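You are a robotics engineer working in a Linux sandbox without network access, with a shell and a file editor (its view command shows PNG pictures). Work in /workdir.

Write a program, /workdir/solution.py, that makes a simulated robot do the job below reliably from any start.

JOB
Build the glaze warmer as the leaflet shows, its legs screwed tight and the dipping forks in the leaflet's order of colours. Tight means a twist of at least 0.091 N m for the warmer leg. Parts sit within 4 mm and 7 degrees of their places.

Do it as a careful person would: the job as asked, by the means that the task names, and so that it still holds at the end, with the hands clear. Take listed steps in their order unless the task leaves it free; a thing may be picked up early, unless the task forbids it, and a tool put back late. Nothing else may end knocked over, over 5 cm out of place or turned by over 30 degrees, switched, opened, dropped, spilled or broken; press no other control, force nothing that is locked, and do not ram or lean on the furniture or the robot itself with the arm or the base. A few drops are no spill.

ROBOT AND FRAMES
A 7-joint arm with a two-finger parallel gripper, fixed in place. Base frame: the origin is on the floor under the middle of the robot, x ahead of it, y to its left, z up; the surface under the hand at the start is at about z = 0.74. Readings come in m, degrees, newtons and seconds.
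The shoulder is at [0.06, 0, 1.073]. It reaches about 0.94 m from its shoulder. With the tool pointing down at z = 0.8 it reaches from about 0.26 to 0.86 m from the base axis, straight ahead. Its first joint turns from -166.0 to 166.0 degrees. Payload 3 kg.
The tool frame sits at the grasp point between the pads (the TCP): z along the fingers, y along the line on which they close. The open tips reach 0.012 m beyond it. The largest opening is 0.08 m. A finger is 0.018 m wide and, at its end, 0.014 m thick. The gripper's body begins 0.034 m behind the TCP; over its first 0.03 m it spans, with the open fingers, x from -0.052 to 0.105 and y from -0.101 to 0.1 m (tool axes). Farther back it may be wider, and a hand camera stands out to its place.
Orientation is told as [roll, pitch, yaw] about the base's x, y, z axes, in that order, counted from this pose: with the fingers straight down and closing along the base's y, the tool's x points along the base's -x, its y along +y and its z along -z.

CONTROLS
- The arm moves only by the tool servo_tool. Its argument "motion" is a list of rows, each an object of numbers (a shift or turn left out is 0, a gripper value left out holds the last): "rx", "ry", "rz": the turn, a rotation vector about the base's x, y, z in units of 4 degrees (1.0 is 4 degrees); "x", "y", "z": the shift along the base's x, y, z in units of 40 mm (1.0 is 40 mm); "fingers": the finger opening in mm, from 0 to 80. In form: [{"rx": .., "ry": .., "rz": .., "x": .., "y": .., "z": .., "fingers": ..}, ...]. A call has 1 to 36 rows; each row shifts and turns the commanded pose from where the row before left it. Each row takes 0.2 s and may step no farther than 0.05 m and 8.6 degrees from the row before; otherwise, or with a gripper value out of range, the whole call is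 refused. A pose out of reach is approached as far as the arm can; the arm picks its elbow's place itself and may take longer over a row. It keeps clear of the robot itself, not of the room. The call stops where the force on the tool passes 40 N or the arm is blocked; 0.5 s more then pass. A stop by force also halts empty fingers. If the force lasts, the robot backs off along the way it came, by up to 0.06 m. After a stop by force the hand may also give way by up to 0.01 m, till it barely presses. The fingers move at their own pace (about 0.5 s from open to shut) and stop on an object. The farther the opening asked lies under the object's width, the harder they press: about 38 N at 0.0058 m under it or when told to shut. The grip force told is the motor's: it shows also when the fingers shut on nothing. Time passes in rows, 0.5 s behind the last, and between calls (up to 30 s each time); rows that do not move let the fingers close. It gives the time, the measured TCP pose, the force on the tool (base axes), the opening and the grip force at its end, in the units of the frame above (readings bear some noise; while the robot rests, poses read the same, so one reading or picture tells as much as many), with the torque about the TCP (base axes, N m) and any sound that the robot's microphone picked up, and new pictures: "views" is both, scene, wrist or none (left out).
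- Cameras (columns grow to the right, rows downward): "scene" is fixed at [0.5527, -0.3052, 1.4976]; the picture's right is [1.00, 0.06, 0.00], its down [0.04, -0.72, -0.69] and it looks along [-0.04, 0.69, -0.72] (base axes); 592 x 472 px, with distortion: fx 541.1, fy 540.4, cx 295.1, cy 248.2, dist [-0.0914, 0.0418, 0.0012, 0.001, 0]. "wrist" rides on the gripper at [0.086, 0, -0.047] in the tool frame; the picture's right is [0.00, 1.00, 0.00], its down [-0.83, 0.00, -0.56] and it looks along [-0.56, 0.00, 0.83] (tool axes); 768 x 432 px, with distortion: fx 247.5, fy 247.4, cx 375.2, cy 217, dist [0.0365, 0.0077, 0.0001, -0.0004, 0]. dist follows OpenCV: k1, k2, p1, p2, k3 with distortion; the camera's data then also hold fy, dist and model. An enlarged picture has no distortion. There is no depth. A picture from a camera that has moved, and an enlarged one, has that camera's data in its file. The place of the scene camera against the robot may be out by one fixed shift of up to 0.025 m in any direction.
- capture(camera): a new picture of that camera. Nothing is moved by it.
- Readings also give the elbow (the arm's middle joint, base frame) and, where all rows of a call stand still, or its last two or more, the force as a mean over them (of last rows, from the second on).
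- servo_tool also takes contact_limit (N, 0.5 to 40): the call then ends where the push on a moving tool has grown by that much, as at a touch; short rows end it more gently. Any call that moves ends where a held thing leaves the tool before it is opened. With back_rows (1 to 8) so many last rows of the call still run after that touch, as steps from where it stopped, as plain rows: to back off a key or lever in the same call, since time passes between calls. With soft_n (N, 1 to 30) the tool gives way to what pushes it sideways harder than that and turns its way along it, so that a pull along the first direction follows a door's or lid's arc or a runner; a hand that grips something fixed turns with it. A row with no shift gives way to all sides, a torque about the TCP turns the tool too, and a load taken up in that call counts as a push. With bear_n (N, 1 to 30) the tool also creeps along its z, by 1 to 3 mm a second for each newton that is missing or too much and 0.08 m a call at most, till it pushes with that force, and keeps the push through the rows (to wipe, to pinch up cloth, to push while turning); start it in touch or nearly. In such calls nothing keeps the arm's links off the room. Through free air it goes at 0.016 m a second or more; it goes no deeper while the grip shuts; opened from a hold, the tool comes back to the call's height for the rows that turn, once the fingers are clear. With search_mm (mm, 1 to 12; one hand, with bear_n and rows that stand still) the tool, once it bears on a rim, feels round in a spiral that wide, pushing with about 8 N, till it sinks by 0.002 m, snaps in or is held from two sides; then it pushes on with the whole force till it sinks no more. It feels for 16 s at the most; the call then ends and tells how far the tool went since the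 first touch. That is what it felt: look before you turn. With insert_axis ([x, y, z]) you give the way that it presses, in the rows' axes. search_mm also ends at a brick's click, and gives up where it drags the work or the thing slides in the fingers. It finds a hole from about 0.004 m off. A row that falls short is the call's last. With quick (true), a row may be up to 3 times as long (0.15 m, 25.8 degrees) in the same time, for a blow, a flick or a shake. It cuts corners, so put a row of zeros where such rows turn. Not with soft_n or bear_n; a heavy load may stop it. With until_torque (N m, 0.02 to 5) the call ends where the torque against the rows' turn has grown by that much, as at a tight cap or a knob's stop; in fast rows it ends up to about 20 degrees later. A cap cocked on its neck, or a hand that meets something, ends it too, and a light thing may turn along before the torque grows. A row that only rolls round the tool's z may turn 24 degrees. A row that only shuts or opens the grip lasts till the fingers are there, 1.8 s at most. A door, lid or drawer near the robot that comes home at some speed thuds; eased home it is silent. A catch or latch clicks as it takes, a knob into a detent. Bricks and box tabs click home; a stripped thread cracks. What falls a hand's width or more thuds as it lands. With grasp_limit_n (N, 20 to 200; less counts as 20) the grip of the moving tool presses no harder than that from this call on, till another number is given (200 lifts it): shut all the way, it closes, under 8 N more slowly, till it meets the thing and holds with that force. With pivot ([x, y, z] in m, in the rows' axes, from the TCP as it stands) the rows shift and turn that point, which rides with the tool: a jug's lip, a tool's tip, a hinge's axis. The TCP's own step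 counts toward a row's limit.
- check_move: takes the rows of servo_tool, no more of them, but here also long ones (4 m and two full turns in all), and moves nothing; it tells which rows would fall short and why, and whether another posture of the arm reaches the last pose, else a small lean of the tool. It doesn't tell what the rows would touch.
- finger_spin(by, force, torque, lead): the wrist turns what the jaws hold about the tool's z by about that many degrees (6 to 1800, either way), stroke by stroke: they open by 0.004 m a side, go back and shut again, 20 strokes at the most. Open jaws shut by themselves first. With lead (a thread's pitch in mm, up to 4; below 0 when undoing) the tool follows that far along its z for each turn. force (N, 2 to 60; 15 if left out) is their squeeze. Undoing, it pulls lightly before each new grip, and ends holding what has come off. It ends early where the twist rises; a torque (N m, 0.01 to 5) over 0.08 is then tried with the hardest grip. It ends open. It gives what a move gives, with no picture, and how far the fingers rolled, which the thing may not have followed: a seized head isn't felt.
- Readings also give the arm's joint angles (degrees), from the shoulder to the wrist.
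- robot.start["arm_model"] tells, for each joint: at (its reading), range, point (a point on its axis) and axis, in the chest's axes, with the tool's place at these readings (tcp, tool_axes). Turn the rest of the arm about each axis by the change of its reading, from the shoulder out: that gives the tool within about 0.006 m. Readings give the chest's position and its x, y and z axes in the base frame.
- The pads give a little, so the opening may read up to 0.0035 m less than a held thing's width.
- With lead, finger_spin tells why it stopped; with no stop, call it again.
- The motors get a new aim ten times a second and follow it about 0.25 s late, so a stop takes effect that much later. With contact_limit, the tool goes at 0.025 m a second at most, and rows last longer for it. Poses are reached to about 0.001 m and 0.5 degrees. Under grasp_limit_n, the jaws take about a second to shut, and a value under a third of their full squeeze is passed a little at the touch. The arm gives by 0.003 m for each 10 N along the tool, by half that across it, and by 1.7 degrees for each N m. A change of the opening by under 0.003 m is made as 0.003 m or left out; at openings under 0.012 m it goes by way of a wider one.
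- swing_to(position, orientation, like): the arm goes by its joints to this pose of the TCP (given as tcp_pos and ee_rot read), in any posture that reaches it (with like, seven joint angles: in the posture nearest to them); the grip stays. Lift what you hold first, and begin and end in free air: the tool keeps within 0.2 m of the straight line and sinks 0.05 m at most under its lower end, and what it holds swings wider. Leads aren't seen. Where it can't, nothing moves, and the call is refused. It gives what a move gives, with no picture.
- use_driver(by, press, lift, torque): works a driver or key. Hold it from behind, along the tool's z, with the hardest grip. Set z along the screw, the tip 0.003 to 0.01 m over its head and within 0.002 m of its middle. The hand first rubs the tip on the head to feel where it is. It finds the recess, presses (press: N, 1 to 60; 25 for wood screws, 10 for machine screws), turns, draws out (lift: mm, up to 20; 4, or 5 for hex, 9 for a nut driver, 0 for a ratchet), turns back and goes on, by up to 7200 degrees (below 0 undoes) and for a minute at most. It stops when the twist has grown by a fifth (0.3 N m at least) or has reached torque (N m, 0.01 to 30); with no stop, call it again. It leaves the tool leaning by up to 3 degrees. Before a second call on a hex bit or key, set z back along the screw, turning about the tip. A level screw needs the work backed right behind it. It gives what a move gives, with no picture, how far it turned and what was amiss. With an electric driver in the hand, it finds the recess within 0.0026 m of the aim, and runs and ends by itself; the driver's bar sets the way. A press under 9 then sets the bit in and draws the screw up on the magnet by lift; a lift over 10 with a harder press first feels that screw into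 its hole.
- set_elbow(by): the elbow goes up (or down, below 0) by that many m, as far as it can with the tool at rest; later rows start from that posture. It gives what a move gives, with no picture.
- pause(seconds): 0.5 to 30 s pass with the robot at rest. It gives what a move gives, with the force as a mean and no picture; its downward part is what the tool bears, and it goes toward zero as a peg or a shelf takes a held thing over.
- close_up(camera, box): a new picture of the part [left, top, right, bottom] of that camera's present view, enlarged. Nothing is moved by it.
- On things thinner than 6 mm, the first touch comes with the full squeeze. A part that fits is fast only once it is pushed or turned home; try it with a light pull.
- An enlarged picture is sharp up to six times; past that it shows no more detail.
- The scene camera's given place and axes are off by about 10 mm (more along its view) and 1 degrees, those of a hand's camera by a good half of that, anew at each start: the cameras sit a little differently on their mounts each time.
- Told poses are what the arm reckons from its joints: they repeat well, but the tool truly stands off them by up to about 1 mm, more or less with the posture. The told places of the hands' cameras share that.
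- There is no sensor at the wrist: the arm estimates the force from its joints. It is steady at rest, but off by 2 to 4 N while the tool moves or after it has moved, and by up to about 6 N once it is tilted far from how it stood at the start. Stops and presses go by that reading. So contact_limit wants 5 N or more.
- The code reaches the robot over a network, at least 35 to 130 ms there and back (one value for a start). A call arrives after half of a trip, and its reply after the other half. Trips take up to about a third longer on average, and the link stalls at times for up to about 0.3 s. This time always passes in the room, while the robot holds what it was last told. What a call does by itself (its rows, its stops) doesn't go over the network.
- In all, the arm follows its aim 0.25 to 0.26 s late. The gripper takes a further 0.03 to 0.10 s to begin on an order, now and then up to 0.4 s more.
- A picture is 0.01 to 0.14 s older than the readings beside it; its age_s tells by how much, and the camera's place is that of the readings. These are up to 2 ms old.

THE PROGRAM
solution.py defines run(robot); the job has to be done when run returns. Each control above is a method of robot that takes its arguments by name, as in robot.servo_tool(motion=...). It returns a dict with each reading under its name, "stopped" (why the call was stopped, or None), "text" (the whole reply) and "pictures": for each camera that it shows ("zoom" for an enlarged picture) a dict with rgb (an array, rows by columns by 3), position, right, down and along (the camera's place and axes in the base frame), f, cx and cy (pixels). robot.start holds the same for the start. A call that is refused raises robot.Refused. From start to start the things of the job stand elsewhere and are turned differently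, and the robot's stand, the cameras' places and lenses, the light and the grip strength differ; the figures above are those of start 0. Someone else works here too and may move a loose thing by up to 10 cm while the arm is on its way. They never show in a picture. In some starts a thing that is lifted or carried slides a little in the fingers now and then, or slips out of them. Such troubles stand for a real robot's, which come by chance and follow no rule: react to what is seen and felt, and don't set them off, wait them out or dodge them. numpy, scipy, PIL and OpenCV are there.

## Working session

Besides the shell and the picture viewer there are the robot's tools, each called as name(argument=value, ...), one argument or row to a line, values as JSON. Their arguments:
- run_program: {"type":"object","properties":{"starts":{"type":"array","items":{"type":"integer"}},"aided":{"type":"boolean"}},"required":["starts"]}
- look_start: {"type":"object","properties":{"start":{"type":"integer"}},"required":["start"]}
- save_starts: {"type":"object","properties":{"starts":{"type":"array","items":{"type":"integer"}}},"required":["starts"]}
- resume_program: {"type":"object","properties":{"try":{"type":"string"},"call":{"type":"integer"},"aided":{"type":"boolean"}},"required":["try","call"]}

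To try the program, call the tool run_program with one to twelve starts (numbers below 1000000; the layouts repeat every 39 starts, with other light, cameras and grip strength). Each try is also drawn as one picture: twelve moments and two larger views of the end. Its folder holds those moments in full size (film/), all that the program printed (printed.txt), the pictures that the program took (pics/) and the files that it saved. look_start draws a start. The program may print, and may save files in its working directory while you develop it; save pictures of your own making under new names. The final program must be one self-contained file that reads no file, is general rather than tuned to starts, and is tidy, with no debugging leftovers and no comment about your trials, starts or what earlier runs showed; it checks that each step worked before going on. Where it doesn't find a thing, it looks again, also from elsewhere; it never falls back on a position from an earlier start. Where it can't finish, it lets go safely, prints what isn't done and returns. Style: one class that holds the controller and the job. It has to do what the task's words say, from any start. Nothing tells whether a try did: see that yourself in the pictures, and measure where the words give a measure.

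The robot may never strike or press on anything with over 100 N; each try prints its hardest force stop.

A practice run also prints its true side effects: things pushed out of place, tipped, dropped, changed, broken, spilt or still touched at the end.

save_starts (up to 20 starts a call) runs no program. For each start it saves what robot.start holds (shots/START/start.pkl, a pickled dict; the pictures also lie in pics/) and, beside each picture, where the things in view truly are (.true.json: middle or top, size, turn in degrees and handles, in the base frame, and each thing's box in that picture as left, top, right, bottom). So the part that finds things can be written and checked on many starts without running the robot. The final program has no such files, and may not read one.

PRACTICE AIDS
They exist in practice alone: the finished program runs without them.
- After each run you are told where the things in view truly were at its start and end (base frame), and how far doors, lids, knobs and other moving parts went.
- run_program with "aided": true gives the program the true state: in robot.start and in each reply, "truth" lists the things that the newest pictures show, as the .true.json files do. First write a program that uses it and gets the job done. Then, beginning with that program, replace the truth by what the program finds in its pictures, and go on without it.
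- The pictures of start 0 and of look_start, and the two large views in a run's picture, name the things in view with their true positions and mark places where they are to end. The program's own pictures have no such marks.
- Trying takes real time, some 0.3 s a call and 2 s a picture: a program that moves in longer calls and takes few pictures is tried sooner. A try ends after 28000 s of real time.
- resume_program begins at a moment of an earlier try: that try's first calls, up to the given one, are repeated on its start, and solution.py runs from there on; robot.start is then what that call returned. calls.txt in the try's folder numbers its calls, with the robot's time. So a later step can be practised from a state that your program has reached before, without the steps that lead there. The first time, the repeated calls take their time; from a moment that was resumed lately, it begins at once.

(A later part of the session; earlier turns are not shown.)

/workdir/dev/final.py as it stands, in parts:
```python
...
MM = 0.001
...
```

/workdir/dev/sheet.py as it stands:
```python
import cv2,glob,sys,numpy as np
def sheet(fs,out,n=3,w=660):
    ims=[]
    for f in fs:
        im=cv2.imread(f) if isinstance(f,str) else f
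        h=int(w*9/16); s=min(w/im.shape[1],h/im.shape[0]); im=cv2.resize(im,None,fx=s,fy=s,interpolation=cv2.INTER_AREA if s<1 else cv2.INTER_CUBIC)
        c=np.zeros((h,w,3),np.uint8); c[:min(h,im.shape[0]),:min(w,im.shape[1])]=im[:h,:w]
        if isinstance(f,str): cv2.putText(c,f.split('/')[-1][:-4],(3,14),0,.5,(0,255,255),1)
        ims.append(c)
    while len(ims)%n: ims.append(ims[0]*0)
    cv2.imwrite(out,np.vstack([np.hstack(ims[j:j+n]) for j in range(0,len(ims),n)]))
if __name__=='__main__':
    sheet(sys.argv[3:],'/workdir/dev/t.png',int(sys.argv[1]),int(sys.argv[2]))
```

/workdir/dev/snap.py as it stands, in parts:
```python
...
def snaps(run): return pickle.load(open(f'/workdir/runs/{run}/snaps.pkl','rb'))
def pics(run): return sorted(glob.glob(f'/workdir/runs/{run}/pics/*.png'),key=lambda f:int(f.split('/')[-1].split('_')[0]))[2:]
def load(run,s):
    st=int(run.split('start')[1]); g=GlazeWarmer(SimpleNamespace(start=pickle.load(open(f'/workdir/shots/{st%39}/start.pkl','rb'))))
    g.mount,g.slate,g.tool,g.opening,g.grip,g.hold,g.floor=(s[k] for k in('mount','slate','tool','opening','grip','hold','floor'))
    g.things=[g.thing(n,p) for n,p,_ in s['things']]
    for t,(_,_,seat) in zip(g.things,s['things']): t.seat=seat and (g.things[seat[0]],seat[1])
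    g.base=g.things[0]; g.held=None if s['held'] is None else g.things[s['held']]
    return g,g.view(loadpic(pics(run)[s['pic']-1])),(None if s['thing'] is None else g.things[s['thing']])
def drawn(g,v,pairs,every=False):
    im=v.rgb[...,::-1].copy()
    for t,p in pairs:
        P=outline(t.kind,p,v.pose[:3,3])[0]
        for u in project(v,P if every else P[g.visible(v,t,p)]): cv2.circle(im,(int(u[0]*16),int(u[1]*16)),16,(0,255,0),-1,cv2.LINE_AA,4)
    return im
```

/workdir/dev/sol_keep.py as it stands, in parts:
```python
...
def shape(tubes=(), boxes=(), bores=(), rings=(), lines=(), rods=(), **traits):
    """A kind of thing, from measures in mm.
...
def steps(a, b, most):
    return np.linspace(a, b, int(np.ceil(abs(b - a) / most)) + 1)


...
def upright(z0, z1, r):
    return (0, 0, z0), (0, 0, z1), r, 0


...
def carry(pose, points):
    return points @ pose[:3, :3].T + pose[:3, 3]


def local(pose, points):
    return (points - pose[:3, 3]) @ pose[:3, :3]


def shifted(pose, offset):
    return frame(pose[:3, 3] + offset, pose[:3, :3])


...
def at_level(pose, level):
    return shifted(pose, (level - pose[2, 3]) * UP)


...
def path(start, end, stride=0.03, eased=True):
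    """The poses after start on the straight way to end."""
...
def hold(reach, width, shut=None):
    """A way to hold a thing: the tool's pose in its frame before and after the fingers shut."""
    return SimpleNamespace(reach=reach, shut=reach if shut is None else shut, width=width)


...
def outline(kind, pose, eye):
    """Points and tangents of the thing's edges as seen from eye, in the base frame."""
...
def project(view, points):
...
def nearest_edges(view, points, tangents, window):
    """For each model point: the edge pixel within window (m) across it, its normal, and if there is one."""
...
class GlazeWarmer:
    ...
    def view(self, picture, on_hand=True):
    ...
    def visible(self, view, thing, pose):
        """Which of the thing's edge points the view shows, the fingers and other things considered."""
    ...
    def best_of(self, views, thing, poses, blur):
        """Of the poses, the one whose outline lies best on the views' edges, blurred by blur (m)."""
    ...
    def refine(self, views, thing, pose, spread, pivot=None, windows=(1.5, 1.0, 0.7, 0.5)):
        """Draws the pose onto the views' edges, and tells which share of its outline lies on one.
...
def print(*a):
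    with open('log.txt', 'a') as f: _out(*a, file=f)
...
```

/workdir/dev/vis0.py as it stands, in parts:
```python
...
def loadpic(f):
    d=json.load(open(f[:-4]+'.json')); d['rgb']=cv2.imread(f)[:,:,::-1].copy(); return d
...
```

```bash
cd /workdir; cat dev/truth.py; python3 -c "
import json
d=json.load(open('shots/9/pics/000_wrist.true.json')) if __import__('os').path.exists('shots/9/pics/000_wrist.true.json') else None
print(str(d)[:900])"; ls shots/9 shots/9/pics
```

```text
import json,numpy as np
def truth(i):
    T={}
    for c in ('scene','wrist'):
        for t in json.load(open(f'/workdir/shots/{i%39}/pics/000_{c}.true.json'))['things']:
            T[(t['name'],tuple(t['centre']))]=t
    return list(T.values())
{'time_s': 0.0, 'things': [{'name': 'warmer base', 'centre': [0.472, 0.415, 0.758], 'size': [0.26, 0.14, 0.016], 'yaw': 135.0, 'tilt': 0, 'foot_top_z': [0.75, 0.766], 'box': [440, -14, 711, 227]}, {'name': 'candle holder', 'centre': [0.257, 0.753, 0.759], 'size': [0.045, 0.045, 0.018], 'yaw': -45.0, 'tilt': 0, 'foot_top_z': [0.75, 0.768]}, {'name': 'tealight', 'centre': [0.32, 0.803, 0.758], 'size': [0.038, 0.038, 0.016], 'yaw': 130.0, 'tilt': 0, 'foot_top_z': [0.75, 0.766]}, {'name': 'wind screen', 'centre': [0.308, 0.684, 0.766], 'size': [0.054, 0.054, 0.032], 'yaw': -12.0, 'tilt': 0, 'foot_top_z': [0.75, 0.782]}, {'name': 'top plate', 'centre': [0.421, 0.739, 0.766], 'size': [0.15, 0.112, 0.005], 'yaw': -47.0, 'tilt': 0, 'foot_top_z': [0.764, 0.769], 'box': [791, 98, 799, 147]}, {'name': 'glaze pot', 'centre': [0.822, 0.351, 0.775], 'size': [0.126, 0.075, 0.05], 'yaw': 36.0, 'tilt': 0
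shots/9:
pics
start.pkl

shots/9/pics:
000_scene.json
000_scene.png
000_scene.true.json
000_wrist.json
000_wrist.png
000_wrist.true.json
```

```bash
cd /workdir; cat > solution.py <<'E'
import numpy as np
def run(robot):
    def show(r):
        legs=[t for t in r.get('truth',[]) if 'warmer leg' in t.get('name','')]
        p=np.array(r['tcp_pos'])
        t=min(legs,key=lambda t:np.linalg.norm(np.array(t['centre'])[:2]-p[:2])) if legs else None
        print(r['clock'],r['tcp_pos'],r['gripper_width'],r['finger_force'],r['force'],r['stopped'],t and (t['centre'],t['tilt']), [l for l in r['text'].splitlines() if 'sound' in l.lower()])
    for i in range(10):
        show(robot.servo_tool(motion=[{'z':0.1}],views='wrist'))
E
```

```text
(no output)
```

resume_program(
  try="016_start9",
  call=32,
  aided=true,
)

```text
start 9: the program ran to its end; ended at 82 s after 10 calls; force stops 0; side effects: warmer leg3 is still touched; picture: runs/018_start9/film.png
truly, at the start (base frame, m): warmer base middle [0.472, 0.415, 0.758], turned 135.0 degrees; candle holder middle [0.257, 0.753, 0.759], turned -45.0 degrees; tealight middle [0.32, 0.803, 0.758], turned 130.0 degrees; wind screen middle [0.308, 0.684, 0.766], turned -12.0 degrees; top plate middle [0.421, 0.739, 0.766], turned -47.0 degrees; glaze pot middle [0.822, 0.351, 0.775], turned 36.0 degrees; glaze pot lid middle [0.59, 0.583, 0.765], turned 140.0 degrees; dip cup middle [0.675, 0.326, 0.767], turned -47.0 degrees; dip cup middle [0.734, 0.261, 0.767], turned -47.0 degrees; blue dipping fork middle [0.653, 0.208, 0.811], turned -47.0 degrees; green dipping fork middle [0.591, 0.274, 0.811], turned -47.0 degrees; yellow dipping fork middle [0.684, 0.176, 0.811], turned -47.0 degrees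; pink dipping fork middle [0.622, 0.241, 0.811], turned -47.0 degrees; warmer leg middle [0.221, 0.667, 0.798], turned -47.0 degrees; warmer leg middle [0.252, 0.634, 0.798], turned -47.0 degrees; warmer leg middle [0.283, 0.601, 0.798], turned -47.0 degrees
truly, at the end (base frame, m): warmer base middle [0.472, 0.415, 0.758], turned 135.0 degrees; candle holder middle [0.257, 0.753, 0.759], turned -45.0 degrees; tealight middle [0.32, 0.803, 0.758], turned 130.0 degrees; wind screen middle [0.308, 0.684, 0.766], turned -12.0 degrees; top plate middle [0.421, 0.739, 0.766], turned -47.0 degrees; glaze pot middle [0.822, 0.351, 0.775], turned 36.0 degrees; glaze pot lid middle [0.59, 0.583, 0.765], turned 140.0 degrees; dip cup middle [0.675, 0.326, 0.767], turned -47.0 degrees; dip cup middle [0.734, 0.261, 0.767], turned -47.0 degrees; blue dipping fork middle [0.653, 0.208, 0.811], turned -47.0 degrees; green dipping fork middle [0.591, 0.274, 0.811], turned -47.0 degrees; yellow dipping fork middle [0.684, 0.176, 0.811], turned -47.0 degrees; pink dipping fork middle [0.622, 0.241, 0.811], turned -47.0 degrees; warmer leg middle [0.221, 0.667, 0.798], turned -47.0 degrees; warmer leg middle [0.252, 0.634, 0.798], turned -47.0 degrees; warmer leg middle [0.283, 0.601, 0.798], turned -47.0 degrees
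74.5 [0.3128, 0.5696, 0.8365] 0.015 43.9 [-0.1, -1.6, -3.6] None ([0.283, 0.601, 0.798], 0) []
75.3 [0.3128, 0.5699, 0.8415] 0.0051 7.3 [0.3, -1.9, 0.6] None ([0.283, 0.601, 0.798], 0) []
76.2 [0.3127, 0.5693, 0.8446] 0.0049 44.0 [0.9, -0.3, -2.4] None ([0.283, 0.601, 0.798], 0) []
77.0 [0.3125, 0.5696, 0.8491] 0.0049 44.3 [0.5, -1.5, -2.7] None ([0.283, 0.601, 0.798], 0) []
77.8 [0.3127, 0.5694, 0.8529] 0.0049 44.5 [-0.1, -1.2, -4.4] None ([0.283, 0.601, 0.798], 0) []
78.7 [0.3126, 0.5696, 0.8566] 0.0049 43.9 [0.2, -1.9, -2.8] None ([0.283, 0.601, 0.798], 0) []
79.5 [0.3127, 0.5695, 0.8602] 0.0049 43.6 [-1.6, -2.1, -2.2] None ([0.283, 0.601, 0.798], 0) []
80.3 [0.3125, 0.5694, 0.864] 0.0049 44.0 [-1.6, -1.8, -2.7] None ([0.283, 0.601, 0.798], 0) []
81.2 [0.3126, 0.5693, 0.8688] 0.0049 43.9 [-0.9, -1.5, -1.5] None ([0.283, 0.601, 0.798], 0) []
82.0 [0.3126, 0.5696, 0.873] 0.0049 44.0 [0.2, -1.4, -1.4] None ([0.283, 0.601, 0.798], 0) []
```

```bash
cd /workdir; cat > solution.py <<'E'
import numpy as np
def run(robot):
    def show(r):
        print(r['clock'],r['tcp_pos'],r['gripper_width'],r['finger_force'],r['force'],r['stopped'], [l for l in r['text'].splitlines() if 'sound' in l.lower()])
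    show(robot.servo_tool(motion=[{'z':-0.1}]*4))
    show(robot.servo_tool(motion=[{'fingers':0}],views='wrist'))
    show(robot.servo_tool(motion=[{'z':0.25}]*6,views='wrist'))
    show(robot.servo_tool(motion=[{'z':0.25}]*2,views='wrist'))
    show(robot.servo_tool(motion=[{'z':0.0}]*2,views='both'))
E
```

```text
(no output)
```

resume_program(
  try="016_start9",
  call=30,
)

```text
start 9: the program ran to its end; ended at 78 s after 5 calls; force stops 0; side effects: warmer leg3 is still touched; picture: runs/019_start9/film.png
truly, at the start (base frame, m): warmer base middle [0.472, 0.415, 0.758], turned 135.0 degrees; candle holder middle [0.257, 0.753, 0.759], turned -45.0 degrees; tealight middle [0.32, 0.803, 0.758], turned 130.0 degrees; wind screen middle [0.308, 0.684, 0.766], turned -12.0 degrees; top plate middle [0.421, 0.739, 0.766], turned -47.0 degrees; glaze pot middle [0.822, 0.351, 0.775], turned 36.0 degrees; glaze pot lid middle [0.59, 0.583, 0.765], turned 140.0 degrees; dip cup middle [0.675, 0.326, 0.767], turned -47.0 degrees; dip cup middle [0.734, 0.261, 0.767], turned -47.0 degrees; blue dipping fork middle [0.653, 0.208, 0.811], turned -47.0 degrees; green dipping fork middle [0.591, 0.274, 0.811], turned -47.0 degrees; yellow dipping fork middle [0.684, 0.176, 0.811], turned -47.0 degrees; pink dipping fork middle [0.622, 0.241, 0.811], turned -47.0 degrees; warmer leg middle [0.221, 0.667, 0.798], turned -47.0 degrees; warmer leg middle [0.252, 0.634, 0.798], turned -47.0 degrees; warmer leg middle [0.283, 0.601, 0.798], turned -47.0 degrees
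truly, at the end (base frame, m): warmer base middle [0.472, 0.415, 0.758], turned 135.0 degrees; candle holder middle [0.257, 0.753, 0.759], turned -45.0 degrees; tealight middle [0.32, 0.803, 0.758], turned 130.0 degrees; wind screen middle [0.308, 0.684, 0.766], turned -12.0 degrees; top plate middle [0.421, 0.739, 0.766], turned -47.0 degrees; glaze pot middle [0.822, 0.351, 0.775], turned 36.0 degrees; glaze pot lid middle [0.59, 0.583, 0.765], turned 140.0 degrees; dip cup middle [0.675, 0.326, 0.767], turned -47.0 degrees; dip cup middle [0.734, 0.261, 0.767], turned -47.0 degrees; blue dipping fork middle [0.653, 0.208, 0.811], turned -47.0 degrees; green dipping fork middle [0.591, 0.274, 0.811], turned -47.0 degrees; yellow dipping fork middle [0.684, 0.176, 0.811], turned -47.0 degrees; pink dipping fork middle [0.622, 0.241, 0.811], turned -47.0 degrees; warmer leg middle [0.221, 0.667, 0.798], turned -47.0 degrees; warmer leg middle [0.252, 0.634, 0.798], turned -47.0 degrees; warmer leg middle [0.283, 0.601, 0.798], turned -47.0 degrees
72.7 [0.3131, 0.5696, 0.8048] 0.0257 0.0 [-0.3, -1.0, 2.4] None []
73.7 [0.3132, 0.5695, 0.8049] 0.0151 43.9 [0.1, -2.2, 2.3] None []
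75.5 [0.3124, 0.5691, 0.865] 0.0146 44.0 [0.5, 0.8, -2.0] None []
76.5 [0.3127, 0.5695, 0.8844] 0.0146 44.3 [1.3, 0.0, -3.2] None []
77.6 [0.3125, 0.5693, 0.8848] 0.0146 44.0 [1.1, -0.3, -3.1] None []
```

```bash
cd /workdir/runs; ls 019_start9/pics; python3 ../dev/sheet.py 2 768 $(ls 019_start9/pics/*wrist.png | tail -4)
```

```text
041_wrist.json
041_wrist.png
042_wrist.json
042_wrist.png
043_wrist.json
043_wrist.png
044_scene.json
044_scene.png
044_wrist.json
044_wrist.png
```

View /workdir/dev/t.png

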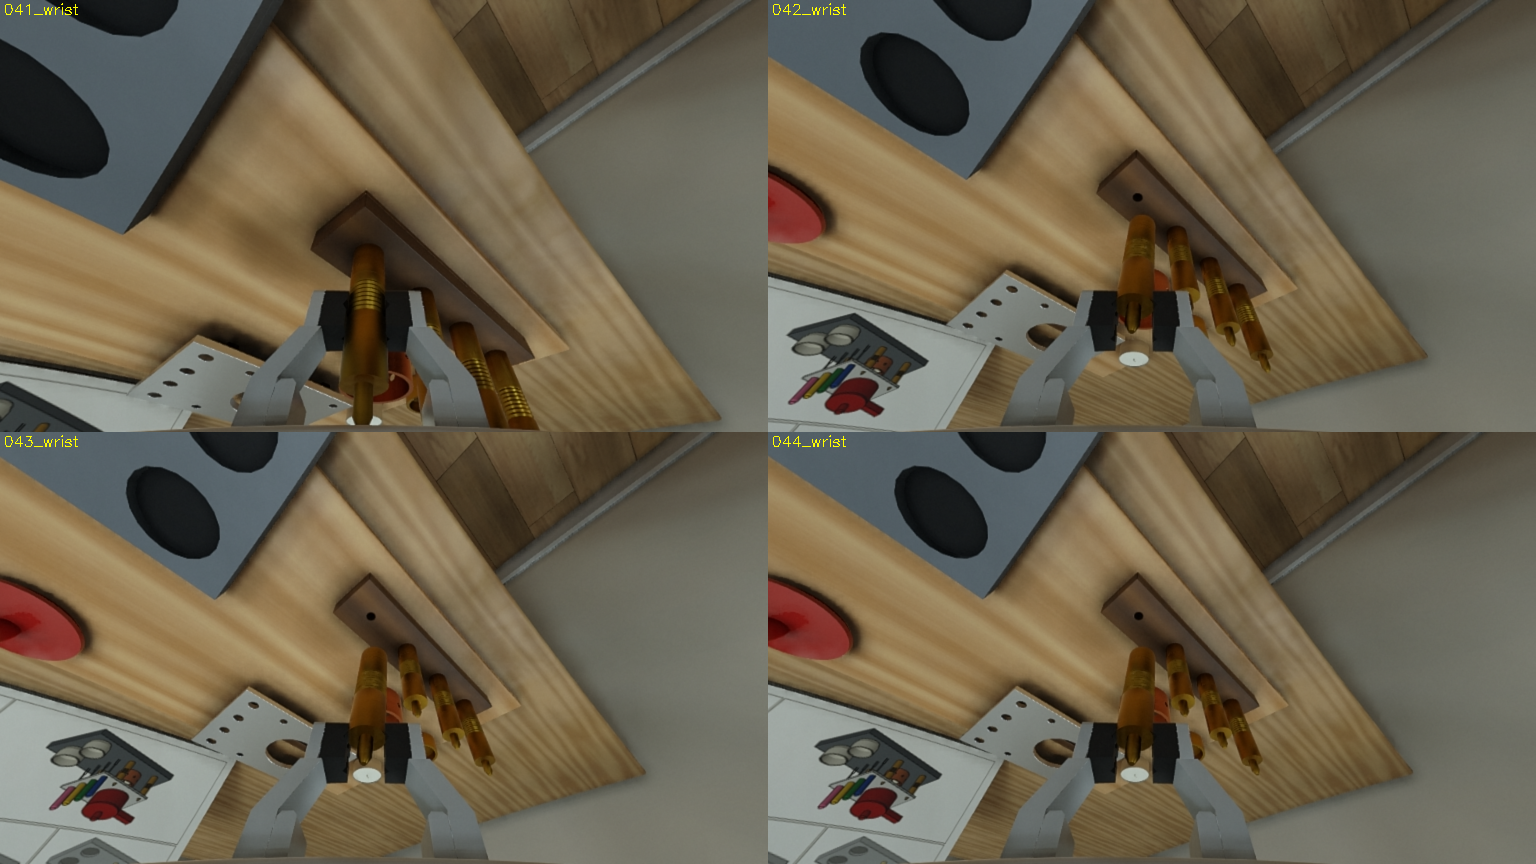

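```bash
cd /workdir/runs; cp ../dev/sol_keep.py ../solution.py; ls 016_start8/o*green* 016_start11/o*blue* 016_start37/o*blue* 016_start37/o*screen* 016_start37/o*pot* ; grep -n -A12 'FIT pot' 016_start10/log.txt | grep -v '#' | cut -c1-200; python3 ../dev/sheet.py 3 512 $(ls 016_start8/o*green* | head -3) $(ls 016_start11/o*blue*| head -2) $(ls 016_start37/o*blue*|head -1) $(ls 016_start37/o*screen*|head -1) $(ls 016_start37/o*pot*|head -1) $(ls 016_start10/o*pot*|head -1)
```

```text
016_start11/o274_blue_fork.jpg
016_start11/o276_blue_fork.jpg
016_start11/o278_blue_fork.jpg
016_start37/o173_screen.jpg
016_start37/o175_screen.jpg
016_start37/o245_pot.jpg
016_start37/o271_blue_fork.jpg
016_start37/o273_blue_fork.jpg
016_start37/o275_blue_fork.jpg
016_start8/o286_green_fork.jpg
016_start8/o288_green_fork.jpg
016_start8/o290_green_fork.jpg
016_start8/o292_green_fork.jpg
355:FIT pot real 511s
356-  plan pot pick [-65.99   0.     0.  ] put [86.97  0.    0.  ] w 0.075
357-  take pot at [745.1 258.7 748.9] yaw 162.0 lean 0.0
361-  settle pot share 0.86 shift [0.62 0.01 0.15]
364-  settle pot share 0.86 shift [-0.14 -0.14  0.11]
367-  settle pot share 0.85 shift [0.   0.34 0.02]
```

View /workdir/dev/t.png

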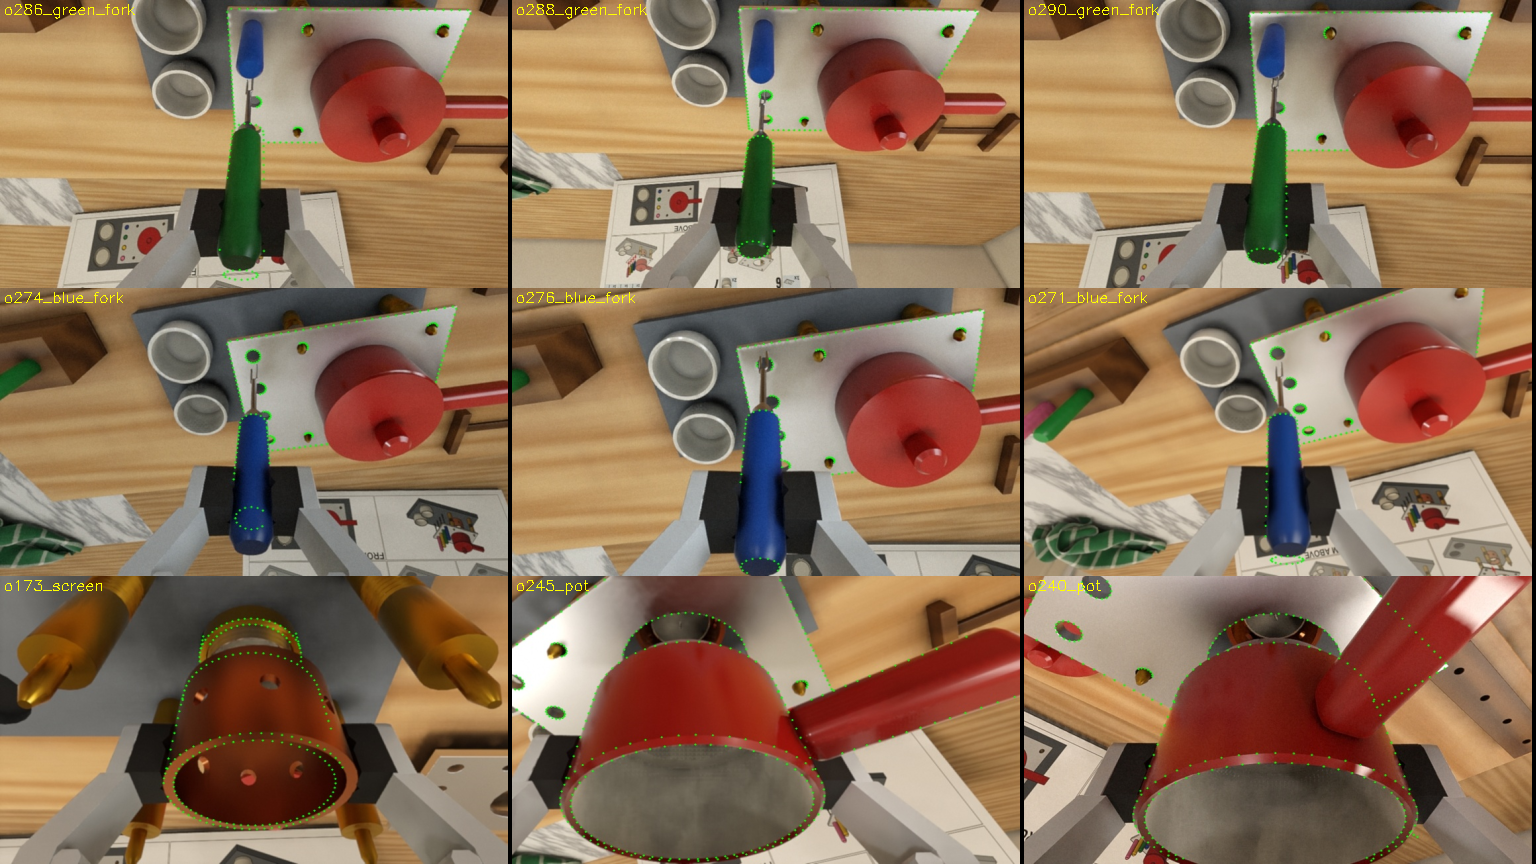

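```bash
cd /workdir/dev; cat m7.py; cat off1.py | head -50; grep -h -A1 'finger_spin' ../runs/016_start7/log.txt | sed -n '13,20p' | cut -c1-420; grep -h 'STOP' ../runs/016*/log.txt | grep finger_spin | sed 's/.*STOP//' | sed 's/[0-9.]\+/N/g' | sort | uniq -c
```

```text
from off1 import *
g=mk(0); g.mount=twist(np.r_[MM*np.array([-3.73,5.35,-2.81]),np.radians([-.21,-.32,.05])])
def mkpot(q):
    zo,ro,ri,hz0,hz1,hy,hh,r,zb=q; zi=50
    return shape(tubes=[(34.7,36.7,15,49.3),(0,30,0,14),(0,36.5,15,17)],boxes=[(-86,-38,-4,4,(hz0+hz1)/2-4,(hz0+hz1)/2+4)],rings=[(0,0,zo,ro),(0,0,zi,ri),(0,0,zb,ro)],
      rods=[upright(16,48,ro),((-82,0,hz1),(-43,0,hz0),r,(0,hy-r,hh-r))],round=False)
fs=sorted(glob.glob('/workdir/runs/008_start0/pics/*zoom.png'))
cand=[lv(g,f) for f in fs[8:]]
P0=frame([.8159-.0007,.2144-.001,.7495],turn(-35))
V=[v for v in cand if np.abs(project(v,P0[:3,3]+[0,0,.03])-[384,216]).max()<100]+[lv(g,'/workdir/runs/015_start0/pics/282_zoom.png')]
for v in V: v.opening=.08
n0=len(V); poses=[P0]*n0
v=lv(g,'/workdir/runs/015_start0/pics/290_zoom.png'); v.opening=.075; V.append(v); poses.append(frame([.4585,.3495,.8455],turn(-48)))
v=lv(g,'/workdir/runs/015_start0/pics/295_zoom.png'); v.opening=.08; V.append(v); poses.append(frame([.4585,.3500,.8165],turn(-48)))
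q=np.array([49,37.2,34.4,36,36,7,7,3,14.]); t=g.thing('pot',P0); print(n0)
for i,v in enumerate(V):
    t.kind=mkpot(q); p=g.best_of([v],t,[shifted(poses[i],MM*np.array([x,y,z])) for x in steps(-4,4,.7) for y in steps(-4,4,.7) for z in (-2,0,2)],.0005)
    poses[i],s=g.refine([v],t,p,(2,2,2,0,0,0)); print(s,poses[i][:3,3]*1000)
for w in (2.5,2,1.5,1,.7,.5):
    t.kind=mkpot(q); M=[]
    for v,p in zip(V,poses):
        idx=np.flatnonzero(g.visible(v,t,p)); pts,tan=(a[idx] for a in outline(t.kind,p,v.pose[:3,3])); e,a,f=nearest_edges(v,pts,tan,w*MM); M.append((idx[f],e[f],a[f]))
    def ps(x): return [shifted(p,x[9+3*i:12+3*i]*MM)@frame([0,0,0],turn(x[-1]*(i>=n0))) for i,p in enumerate(poses)]
    def res(x):
        k=mkpot(x[:9]); o=[]
        if len(k.points)!=len(t.kind.points): raise Exception
        for v,p,(idx,e,a) in zip(V,ps(x),M): o.append(np.sum((project(v,outline(k,p,v.pose[:3,3])[0][idx])-e)*a,1))
        return np.concatenate(o+[[(x[7]-3)*.3]+[(ps(x)[i][2,3]*1000-z)*10 for i,z in ((0,749.3),(1,749.3),(2,749.3),(4,816.3))],.1*x[9:]])
    f=least_squares(res,np.r_[q,np.zeros(3*len(V)+1)],loss='soft_l1',f_scale=.7); q=f.x[:9]; poses=ps(f.x)
print(q,np.median(np.abs(f.fun)),[p[:3,3]*1000 for p in poses],yaw_of(poses[-1]))
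from sheet import sheet
ims=[]; t.kind=mkpot(q)
for v,p in zip(V,poses):
    im=v.rgb[...,::-1].copy()
    for u in project(v,outline(t.kind,p,v.pose[:3,3])[0][g.visible(v,t,p)]): cv2.circle(im,(int(u[0]*16),int(u[1]*16)),16,(0,255,0),-1,cv2.LINE_AA,4)
    ims.append(im)
sheet(ims,'t.png',3,640)
import sys,time,pickle,glob,json
exec(open('/workdir/dev/p1_head.py').read()+open('/workdir/dev/p2_see.py').read()+'''
    def note(self,r):
        self.tool=frame(r['tcp_pos'],tool_axes(*r['ee_rot'][::-1])); self.opening=r['gripper_width']
''')
from truth import truth
from vis0 import loadpic
np.set_printoptions(suppress=True,precision=2,linewidth=170)
def mk(st): return GlazeWarmer(SimpleNamespace(start=pickle.load(open(f'/workdir/shots/{st%39}/start.pkl','rb'))))
def origin(t):
    a=np.radians(t['yaw']); d={'warmer base':-.055,'top plate':-.019,'glaze pot':.0255}.get(t['name'],0)
    return np.array([t['centre'][0]+d*np.cos(a),t['centre'][1]+d*np.sin(a),t['foot_top_z'][0]])
def lv(g,f):
    v=g.view(loadpic(f)); v.tool=v.told@np.linalg.inv(g.wide.told)@g.wide.tool; return v
NM={'leg':'warmer leg','holder':'candle holder','tealight':'tealight','screen':'wind screen','plate':'top plate','cup':'dip cup','pot':'glaze pot','lid':'glaze pot lid',**{c+' fork':c+' dipping fork' for c in FORK_COLOURS}}
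if __name__=='__main__':
  if sys.argv[1]=='base':
    for st in range(39):
        g=mk(st); t=[t for t in truth(st) if t['name']=='warmer base'][0]; s=f'{st}'
        for v in (g.wide,g.view(g.robot.start['pictures']['scene'],False)):
            p=g.spot_base(v,(-.5,-1),(1,1),.004)
            s+=' None' if p is None else f" {apart(p[:3,3],origin(t))*1000:.0f}/{wrap(yaw_of(p)-t['yaw']):.0f}"
        print(s,end=' | ')
  else:
    for st in (0,1,3,7,9,24):
        g=mk(st); fs=sorted(glob.glob(f'/workdir/runs/008_start{st}/pics/*zoom.png')); V=[lv(g,f) for f in fs[:4]]
        t0=time.time(); g.base.pose=g.spot_base(V[0],(-.5,-1),(1,1),.002); g.things=[g.base]; ok=g.calibrate(V); print(st,ok,g.mount[:3,3]*1000,g.base.pose[:3,3]*1000,g.slate,round(time.time()-t0,1))
        V=[lv(g,f) for f in fs[4:8]]; t0=time.time(); s=''
        for n,tn in NM.items():
            P=g.detect(V[:3],n,{'leg':4,'cup':2}.get(n,1)); T=[t for t in truth(st) if t['name']==tn]
            s+=f' {n}:'
            for p in P:
                t=min(T,key=lambda t:apart(origin(t),p[:3,3])); s+=f"{apart(origin(t),p[:3,3])*1000:.1f},"+(f"({wrap(yaw_of(p)-t['yaw']):.1f})" if not KINDS[n].round else '')
        print(s,round(time.time()-t0,1)); r=g.read_plan(V[3]); print(r and (r[0],r[1][:3,3],yaw_of(r[1])))
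   #45 t144 finger_spin 0 {'by': 150, 'force': 15, 'torque': 0.135, 'lead': 1.0} -> [582.4 117.6 821.9] [0.3, 0.0, -57.1] F[1.2, 0.2, -0.5] T[-0.04, 0.23, -0.05] w25.4
      TEXT mean force: [1.13, 0.29, -0.54] | fingers rolled: 150.0 | strokes: 2
--
   #47 t159 finger_spin 0 {'by': 150, 'force': 15, 'torque': 0.135, 'lead': 1.0} -> [582.2 117.8 821.7] [0.2, 0.1, -57.3] F[1.0, 1.0, 0.1] T[-0.21, 0.05, 0.11] w25.4
      TEXT mean force: [1.0, 1.04, 0.15] | fingers rolled: 150.0 | strokes: 2
--
   #49 t174 finger_spin 0 {'by': 150, 'force': 15, 'torque': 0.135, 'lead': 1.0} -> [582.1 117.9 821.7] [0.2, 0.0, -57.4] F[0.3, 0.3, -0.2] T[-0.2, 0.01, 0.09] w25.4
      TEXT mean force: [0.35, 0.38, -0.18] | fingers rolled: 150.0 | strokes: 2
     41  the twist at the wrist rose to the torque asked for
```

```bash
cd /workdir/dev; cat > spins.py <<'E'
import re,sys,glob
for d in sorted(glob.glob('/workdir/runs/'+sys.argv[1]+'*')):
    try: L=open(d+'/log.txt').read()
    except: continue
    out=[]
    for part in L.split('FIT ')[1:]:
        if not part.startswith('leg'): continue
        r=[float(x) for x in re.findall(r'fingers rolled: ([-\d.]+)',part)]
        c=re.findall(r'CONFIRM leg share ([\d.]+) off \[(.*?)\] lean ([\d.]+)',part)
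        out.append(f"{sum(r):.0f}/{len(r)}"+('' if 'twist at' in part else '!!')+(f"(z{float(c[0][1].split()[2]):.1f})" if c else ''))
    print(d.split('/')[-1],*out)
E
python3 spins.py 016; grep -h -A1 'STOP the twist' ../runs/016_start7/log.txt | cut -c1-330; python3 - <<'E'
import re,glob,collections,numpy as np
D=collections.defaultdict(list)
for f in glob.glob('/workdir/runs/01[56]*/log.txt'):
    for m in re.finditer(r'CONFIRM (.*) share ([\d.]+) off \[(.*?)\] lean ([\d.]+) dyaw ([-\d.]+)',open(f).read()):
        o=np.array(m[3].split(),float); D[m[1].split()[-1]].append([float(m[2]),np.hypot(*o[:2]),o[2],float(m[4]),float(m[5])])
np.set_printoptions(suppress=True,precision=2,linewidth=200)
for k,v in D.items(): v=np.array(v); print(k,len(v),'min',v.min(0),'med',np.median(v,0),'max',v.max(0))
E
```

```text
016_start10 1062/8(z-0.2) 1062/8(z-0.1) 1062/8(z0.1) 1062/8(z-0.0)
016_start11 1062/8(z-0.3) 1062/8(z-0.6) 1062/8(z-0.4) 1082/8(z-0.6)
016_start12 1062/8(z-0.4) 1062/8(z-0.9) 1062/8(z-0.1) 1083/8(z0.1)
016_start13 1062/8(z-0.6) 1062/8(z-0.3) 1062/8(z-0.1) 1083/8(z-0.5)
016_start14 1062/8(z-0.4) 1062/8(z-0.7) 1062/8(z-0.2) 1072/8(z-0.7)
016_start29 1062/8(z-0.3) 1054/10(z-0.2) 1062/8(z0.0) 1072/8(z-0.4)
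016_start37 1061/8(z-0.8) 1062/8(z-0.6) 1062/8(z0.1) 1071/8(z-0.9)
016_start4 1062/8(z-0.1) 1062/8(z-0.5) 1062/8(z-0.5) 1062/8(z-0.2)
016_start5 1071/8(z-0.5) 0/0!!
016_start7 1071/8(z-0.6) 1071/8(z-0.7) 1072/8(z-0.2) 1061/8(z-0.8)
016_start8 1072/8(z-1.2) 1072/8(z-1.1) 1072/8(z-0.5) 1083/8(z-0.9)
016_start9 0/0!!
   #51 t192 finger_spin 0 {'by': 150, 'force': 15, 'torque': 0.135, 'lead': 1.0} -> [582.2 117.8 821.7] [-0.1, -0.2, 64.8] F[0.0, 0.8, -1.0] T[-0.03, 0.08, 0.09] w25.4 STOP the twist at the wrist rose to the torque asked for
      TEXT mean force: [0.03, 0.77, -1.1] | fingers rolled: 21.0 | strokes: 2 | stopped: the twist at the wrist rose to the torque asked for
--
   #79 t324 finger_spin 0 {'by': 150, 'force': 15, 'torque': 0.135, 'lead': 1.0} -> [668.2 117.7 822.5] [-0.1, -0.5, 62.5] F[1.4, -0.1, 0.3] T[0.21, 0.04, -0.01] w25.4 STOP the twist at the wrist rose to the torque asked for
      TEXT mean force: [1.31, -0.11, 0.26] | fingers rolled: 21.0 | strokes: 2 | stopped: the twist at the wrist rose to the torque asked for
--
   #107 t457 finger_spin 0 {'by': 150, 'force': 15, 'torque': 0.135, 'lead': 1.0} -> [581.5  30.4 820.5] [-0.2, -0.1, 55.1] F[1.0, -0.9, 0.2] T[-0.04, 0.16, 0.03] w25.4 STOP the twist at the wrist rose to the torque asked for
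      TEXT mean force: [0.99, -0.84, 0.21] | fingers rolled: 22.0 | strokes: 2 | stopped: the twist at the wrist rose to the torque asked for
--
   #135 t592 finger_spin 0 {'by': 150, 'force': 15, 'torque': 0.135, 'lead': 1.0} -> [667.6  30.8 821.5] [0.1, -0.1, 63.2] F[-0.2, -0.3, 0.6] T[-0.14, 0.04, -0.1] w25.4 STOP the twist at the wrist rose to the torque asked for
      TEXT mean force: [-0.12, -0.3, 0.59] | fingers rolled: 11.0 | strokes: 2 | stopped: the twist at the wrist rose to the torque asked for
leg 53 min [ 0.95  0.14 -1.2   0.   -0.  ] med [ 1.    0.75 -0.47  0.2   0.  ] max [ 1.    1.75  0.15  0.3  -0.  ]
holder 13 min [ 0.94  0.35 -0.52  0.   -0.  ] med [ 0.97  0.75 -0.02  0.1   0.  ] max [ 0.99  1.08  0.59  0.2  -0.  ]
tealight 13 min [ 0.45  0.19 -1.91  0.1  -0.  ] med [ 1.    0.58 -0.47  0.1   0.  ] max [ 1.    2.28  0.34  5.2  -0.  ]
screen 13 min [ 0.96  0.19 -0.42  0.    0.  ] med [ 0.99  0.65 -0.01  0.1   0.  ] max [1.   1.79 0.44 0.3  0.  ]
plate 12 min [ 0.93  0.12 -0.75  0.   -0.3 ] med [0.99 0.5  0.15 0.1  0.  ] max [1.   1.48 1.   0.3  0.4 ]
cup 24 min [ 0.98  0.05 -0.36  0.    0.  ] med [1.   0.6  0.09 0.1  0.  ] max [1.   1.74 0.6  0.3  0.  ]
pot 12 min [ 0.91  0.32 -2.95  0.1  -4.  ] med [ 0.97  0.66  0.27  0.15 -0.25] max [1.   2.23 1.   0.3  0.6 ]
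lid 12 min [ 0.86  0.42 -1.96  0.   -0.  ] med [ 0.91  0.81 -0.12  0.15  0.  ] max [ 0.93  1.07  0.34  0.2  -0.  ]
fork 48 min [ 0.81  0.11 -3.65  0.    0.  ] med [ 0.95  1.49 -2.53  0.3   0.  ] max [ 1.    2.46 -1.59  0.8   0.  ]
```

```bash
cd /workdir/dev; cat > f1.py <<'E'
from snap import *
ims=[]
for run in ('016_start8','016_start11'):
    for s in snaps(run):
        if s['thing'] is not None and s['things'][s['thing']][0]=='yellow fork':
            g,v,t=load(run,s); u=project(v,carry(t.pose,np.array([[0,0,.04],[0,0,.108]]))); c=u.mean(0).astype(int); h=int(abs(u[0,1]-u[1,1])*.65+30)
            im=drawn(g,v,[(t,t.pose)]) if 0 else v.rgb[...,::-1]
            im=cv2.getRectSubPix(np.ascontiguousarray(im),(h,2*h),(float(c[0]),float(c[1]))); ims.append(cv2.resize(im,(300,600),interpolation=cv2.INTER_CUBIC)); print(s['tag'],end=' ')
cv2.imwrite('t.png',np.hstack(ims[:6]))
E
python3 f1.py
```

```text
settle grip grip grip grip confirm settle grip grip confirm 
```

View /workdir/dev/t.png

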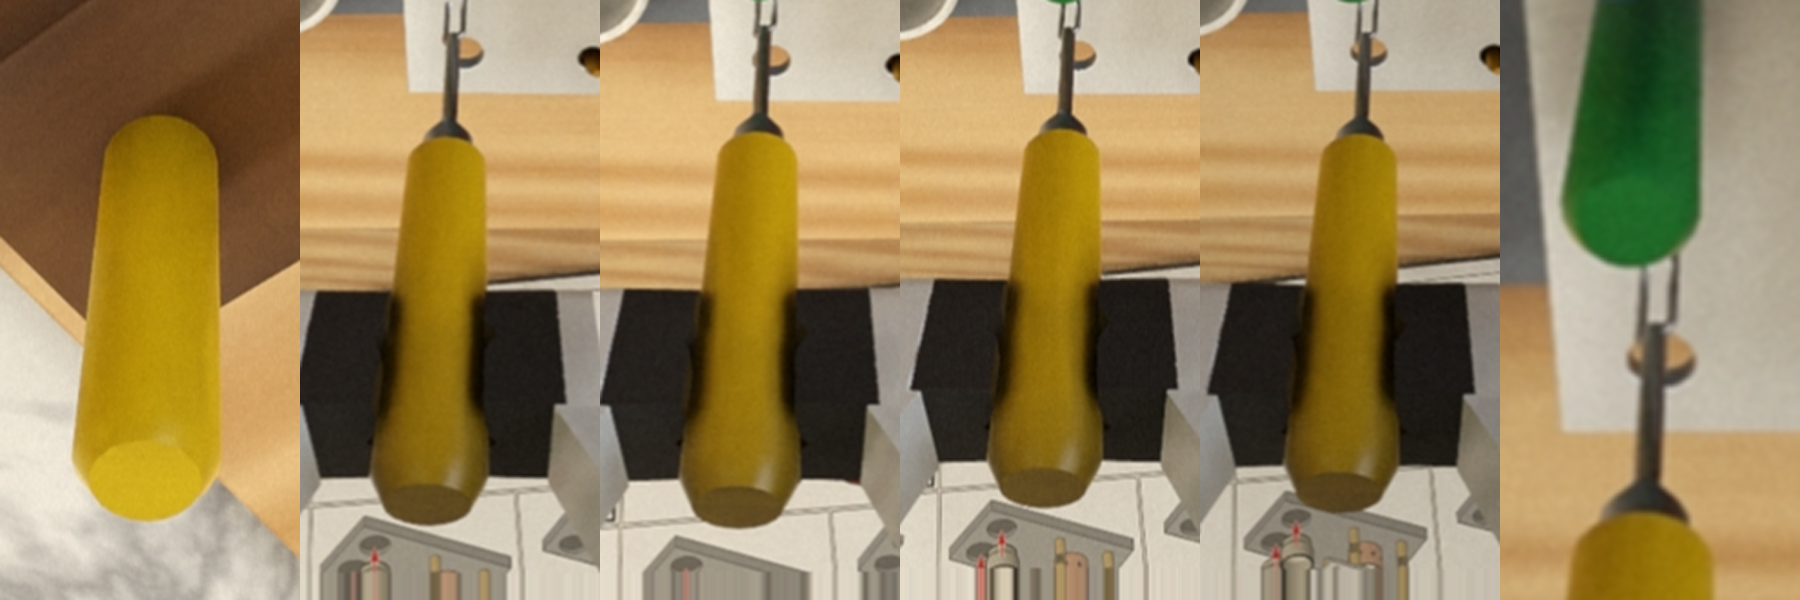

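```bash
cd /workdir/dev; sed -i "s/pics(run)\[s\['pic'\]-1\]/pics(run)[s['pic']-1+(s['tag']=='confirm' and run<'020')]/" snap.py; cat > f2.py <<'E'
from snap import *
def mk(q):
    r,rt,zt,rb,zb=q
    return shape(tubes=[(0,7,56,103),(0,5,54,108),(0,4.5,44,54),(0,2,0,44)],rings=[(0,0,zt,rt),(0,0,zb,rb)],rods=[upright(58,100,r)],round=True,width=14,tips=87)
D=[]
q=np.array([6.9,5.0,108,6.8,55.])
for run in ('016_start7','016_start13','016_start14','016_start4','016_start11'):
    S=snaps(run)
    for i,s in enumerate(S):
        if s['thing'] is None or 'fork' not in s['things'][s['thing']][0]: continue
        if s['tag']=='grip' and S[i+1]['tag']=='grip': continue
        g,v,t=load(run,s); t.kind=mk(q)
        if s['tag']=='grip':
            p=g.tool@np.linalg.inv(g.hold.shut); ax=g.tool[:3,:3]
        else: p=t.pose; ax=np.eye(3)
        if s['tag']=='settle': p=at_level(p,g.board+.007)
        p=g.best_of([v],t,[shifted(p,ax@[x,y,0]*MM) for x in steps(-3,3,.5) for y in steps(-3,3,.5)],.0004)
        p,sh=g.refine([v],t,p,(2,2,0.01,0,0,0))
        if sh>.75: D.append([g,v,t,p,s['tag'],ax])
print(len(D))
for w in (1.2,1,.7,.5):
    M=[]
    for g,v,t,p,tag,ax in D:
        t.kind=mk(q); idx=np.flatnonzero(g.visible(v,t,p)); pts,tan=(a[idx] for a in outline(t.kind,p,v.pose[:3,3])); e,a,f=nearest_edges(v,pts,tan,w*MM); M.append((idx[f],e[f],a[f]))
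    def res(x):
        k=mk(x[:5]); k.points=k.points[:len(t.kind.points)]; o=[]
        for i,((g,v,t_,p,tag,ax),(idx,e,a)) in enumerate(zip(D,M)):
            d=x[5+3*i:8+3*i]; o.append(np.sum((project(v,outline(k,shifted(p,ax@d*MM),v.pose[:3,3])[0][idx])-e)*a,1)); o.append([d[2]*8])
        return np.concatenate(o)
    def mk(q,mk0=mk if w==1.2 else mk0):
        k=mk0([7,6,108,6.4,55]); r,rt,zt,rb,zb=q; P=k.points.copy(); n=16
        P[:n,:2]*=rt/6; P[:n,2]=zt*MM; P[n:2*n,:2]*=rb/6.4; P[n:2*n,2]=zb*MM; k.points=P; k.radii=k.radii*r/7; return k
    mk0=mk.__defaults__[0]
    if w==1.2: continue
    f=least_squares(res,np.r_[q,np.zeros(3*len(D))],loss='soft_l1',f_scale=.7,max_nfev=8); q=f.x[:5]
    for i,d in enumerate(D): d[3]=shifted(d[3],d[5]@np.r_[f.x[5+3*i:7+3*i],0]*MM)
    print(q,np.median(np.abs(f.fun)))
    for tag in ('settle','grip','confirm'): print(tag,np.mean([f.x[7+3*i] for i,d in enumerate(D) if d[4]==tag]))
print(np.array([local(d[0].tool,d[3][:3,3])*1000 for d in D if d[4]=='grip']).T)
E
time python3 f2.py
```

```text
58
[  6.62   4.9  109.82   6.67  58.18] 0.269692572932847
settle -0.009178764376625383
grip 0.038870446048193286
confirm 0.00277688527096887
[  6.59   4.87 110.17   6.6   58.53] 0.26662764003117867
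settle -0.021613286428379428
grip -0.15491694204969694
confirm -0.007551504484557883
[  6.56   4.85 110.53   6.53  59.04] 0.26852913702398745
settle -0.0037036301986359908
grip -0.015120511802915449
confirm -0.003300627344822315
[[ 5.75  3.25  3.75  3.27  3.63  3.99  4.97  4.01  5.22  5.27  4.86  4.22  2.44  2.43  2.78  2.81]
 [ 0.36  0.3   0.86  0.91  0.7   1.09 -1.25 -1.23 -1.21 -0.22 -0.27 -0.54  1.24  1.36  1.85  1.51]
 [99.   99.   98.99 99.   99.   99.   99.   99.   99.   99.   99.   99.   99.02 99.   99.   99.  ]]
real	0m41.241s
user	0m43.123s
sys	0m0.636s
```

```bash
cd /workdir/dev; sed -i 's/o.append(\[d\[2\]\*8\])/o.append([d[2]*8]+([10*(local(g.tool,p[:3,3])[0]*1000+d[0])]*8 if tag=="grip" else []))/' f2.py; python3 f2.py | tail -7; grep -h -A14 'FIT leg' ../runs/016_start{4,7,8,10,11,12,13,14,29,37}/log.txt | grep 'grip share' | awk 'NR%4==1' | cut -c1-80
```

```text
[  6.76   4.99 108.11   6.81  55.34] 0.2620907035164366
settle -0.03392310628991078
grip -0.07941980431866692
confirm -0.0061205147691694725
[[ 0.   -0.    0.   -0.    0.01  0.    0.01  0.01  0.01  0.    0.    0.01 -0.01 -0.   -0.   -0.01]
 [ 0.4   0.32  0.44  0.63  0.37  0.69 -1.02 -1.05 -0.99 -0.1  -0.16 -0.45  1.22  1.32  1.86  1.45]
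 [99.   99.   98.99 99.   99.   99.   99.   99.   99.   99.   99.   99.   99.02 99.   99.   99.  ]]
  grip share 0.83 [-0.84  1.01 62.33] axis [0.03 0.41]
  grip share 0.93 [-0.76  1.05 61.48] axis [-0.05  0.31]
  grip share 1.00 [ 0.68  0.   61.06] axis [-0.07 -0.44]
  grip share 0.98 [-0.67  0.13 62.79] axis [-0.16  0.84]
  grip share 0.93 [-1.44  0.99 62.76] axis [ 0.1 -0.5]
  grip share 1.00 [ 1.18 -0.56 61.41] axis [-0.17  0.18]
  grip share 1.00 [ 0.43 -0.34 61.79] axis [-0.17 -0.12]
  grip share 1.00 [ 1.69  0.26 62.17] axis [-0.19 -0.54]
  grip share 1.00 [ 0.19 -0.25 61.19] axis [-0.17  0.66]
  grip share 0.71 [-0.67  1.12 61.36] axis [ 0.04 -0.27]
```

```bash
cd /workdir/dev; python3 - <<'E'
from snap import *
run='016_start10'; S=snaps(run); s=[s for s in S if s['thing'] is not None and s['things'][s['thing']][0]=='pot'][0]
g,v,t=load(run,s); ims=[drawn(g,v,[(t,t.pose)],True)]
for f in pics(run)[8:11]:
    w=g.view(loadpic(f)); ims.append(drawn(g,w,[(t,t.pose)],True))
sheet(ims,'t.png',2,700)
E
```

```text
(no output)
```

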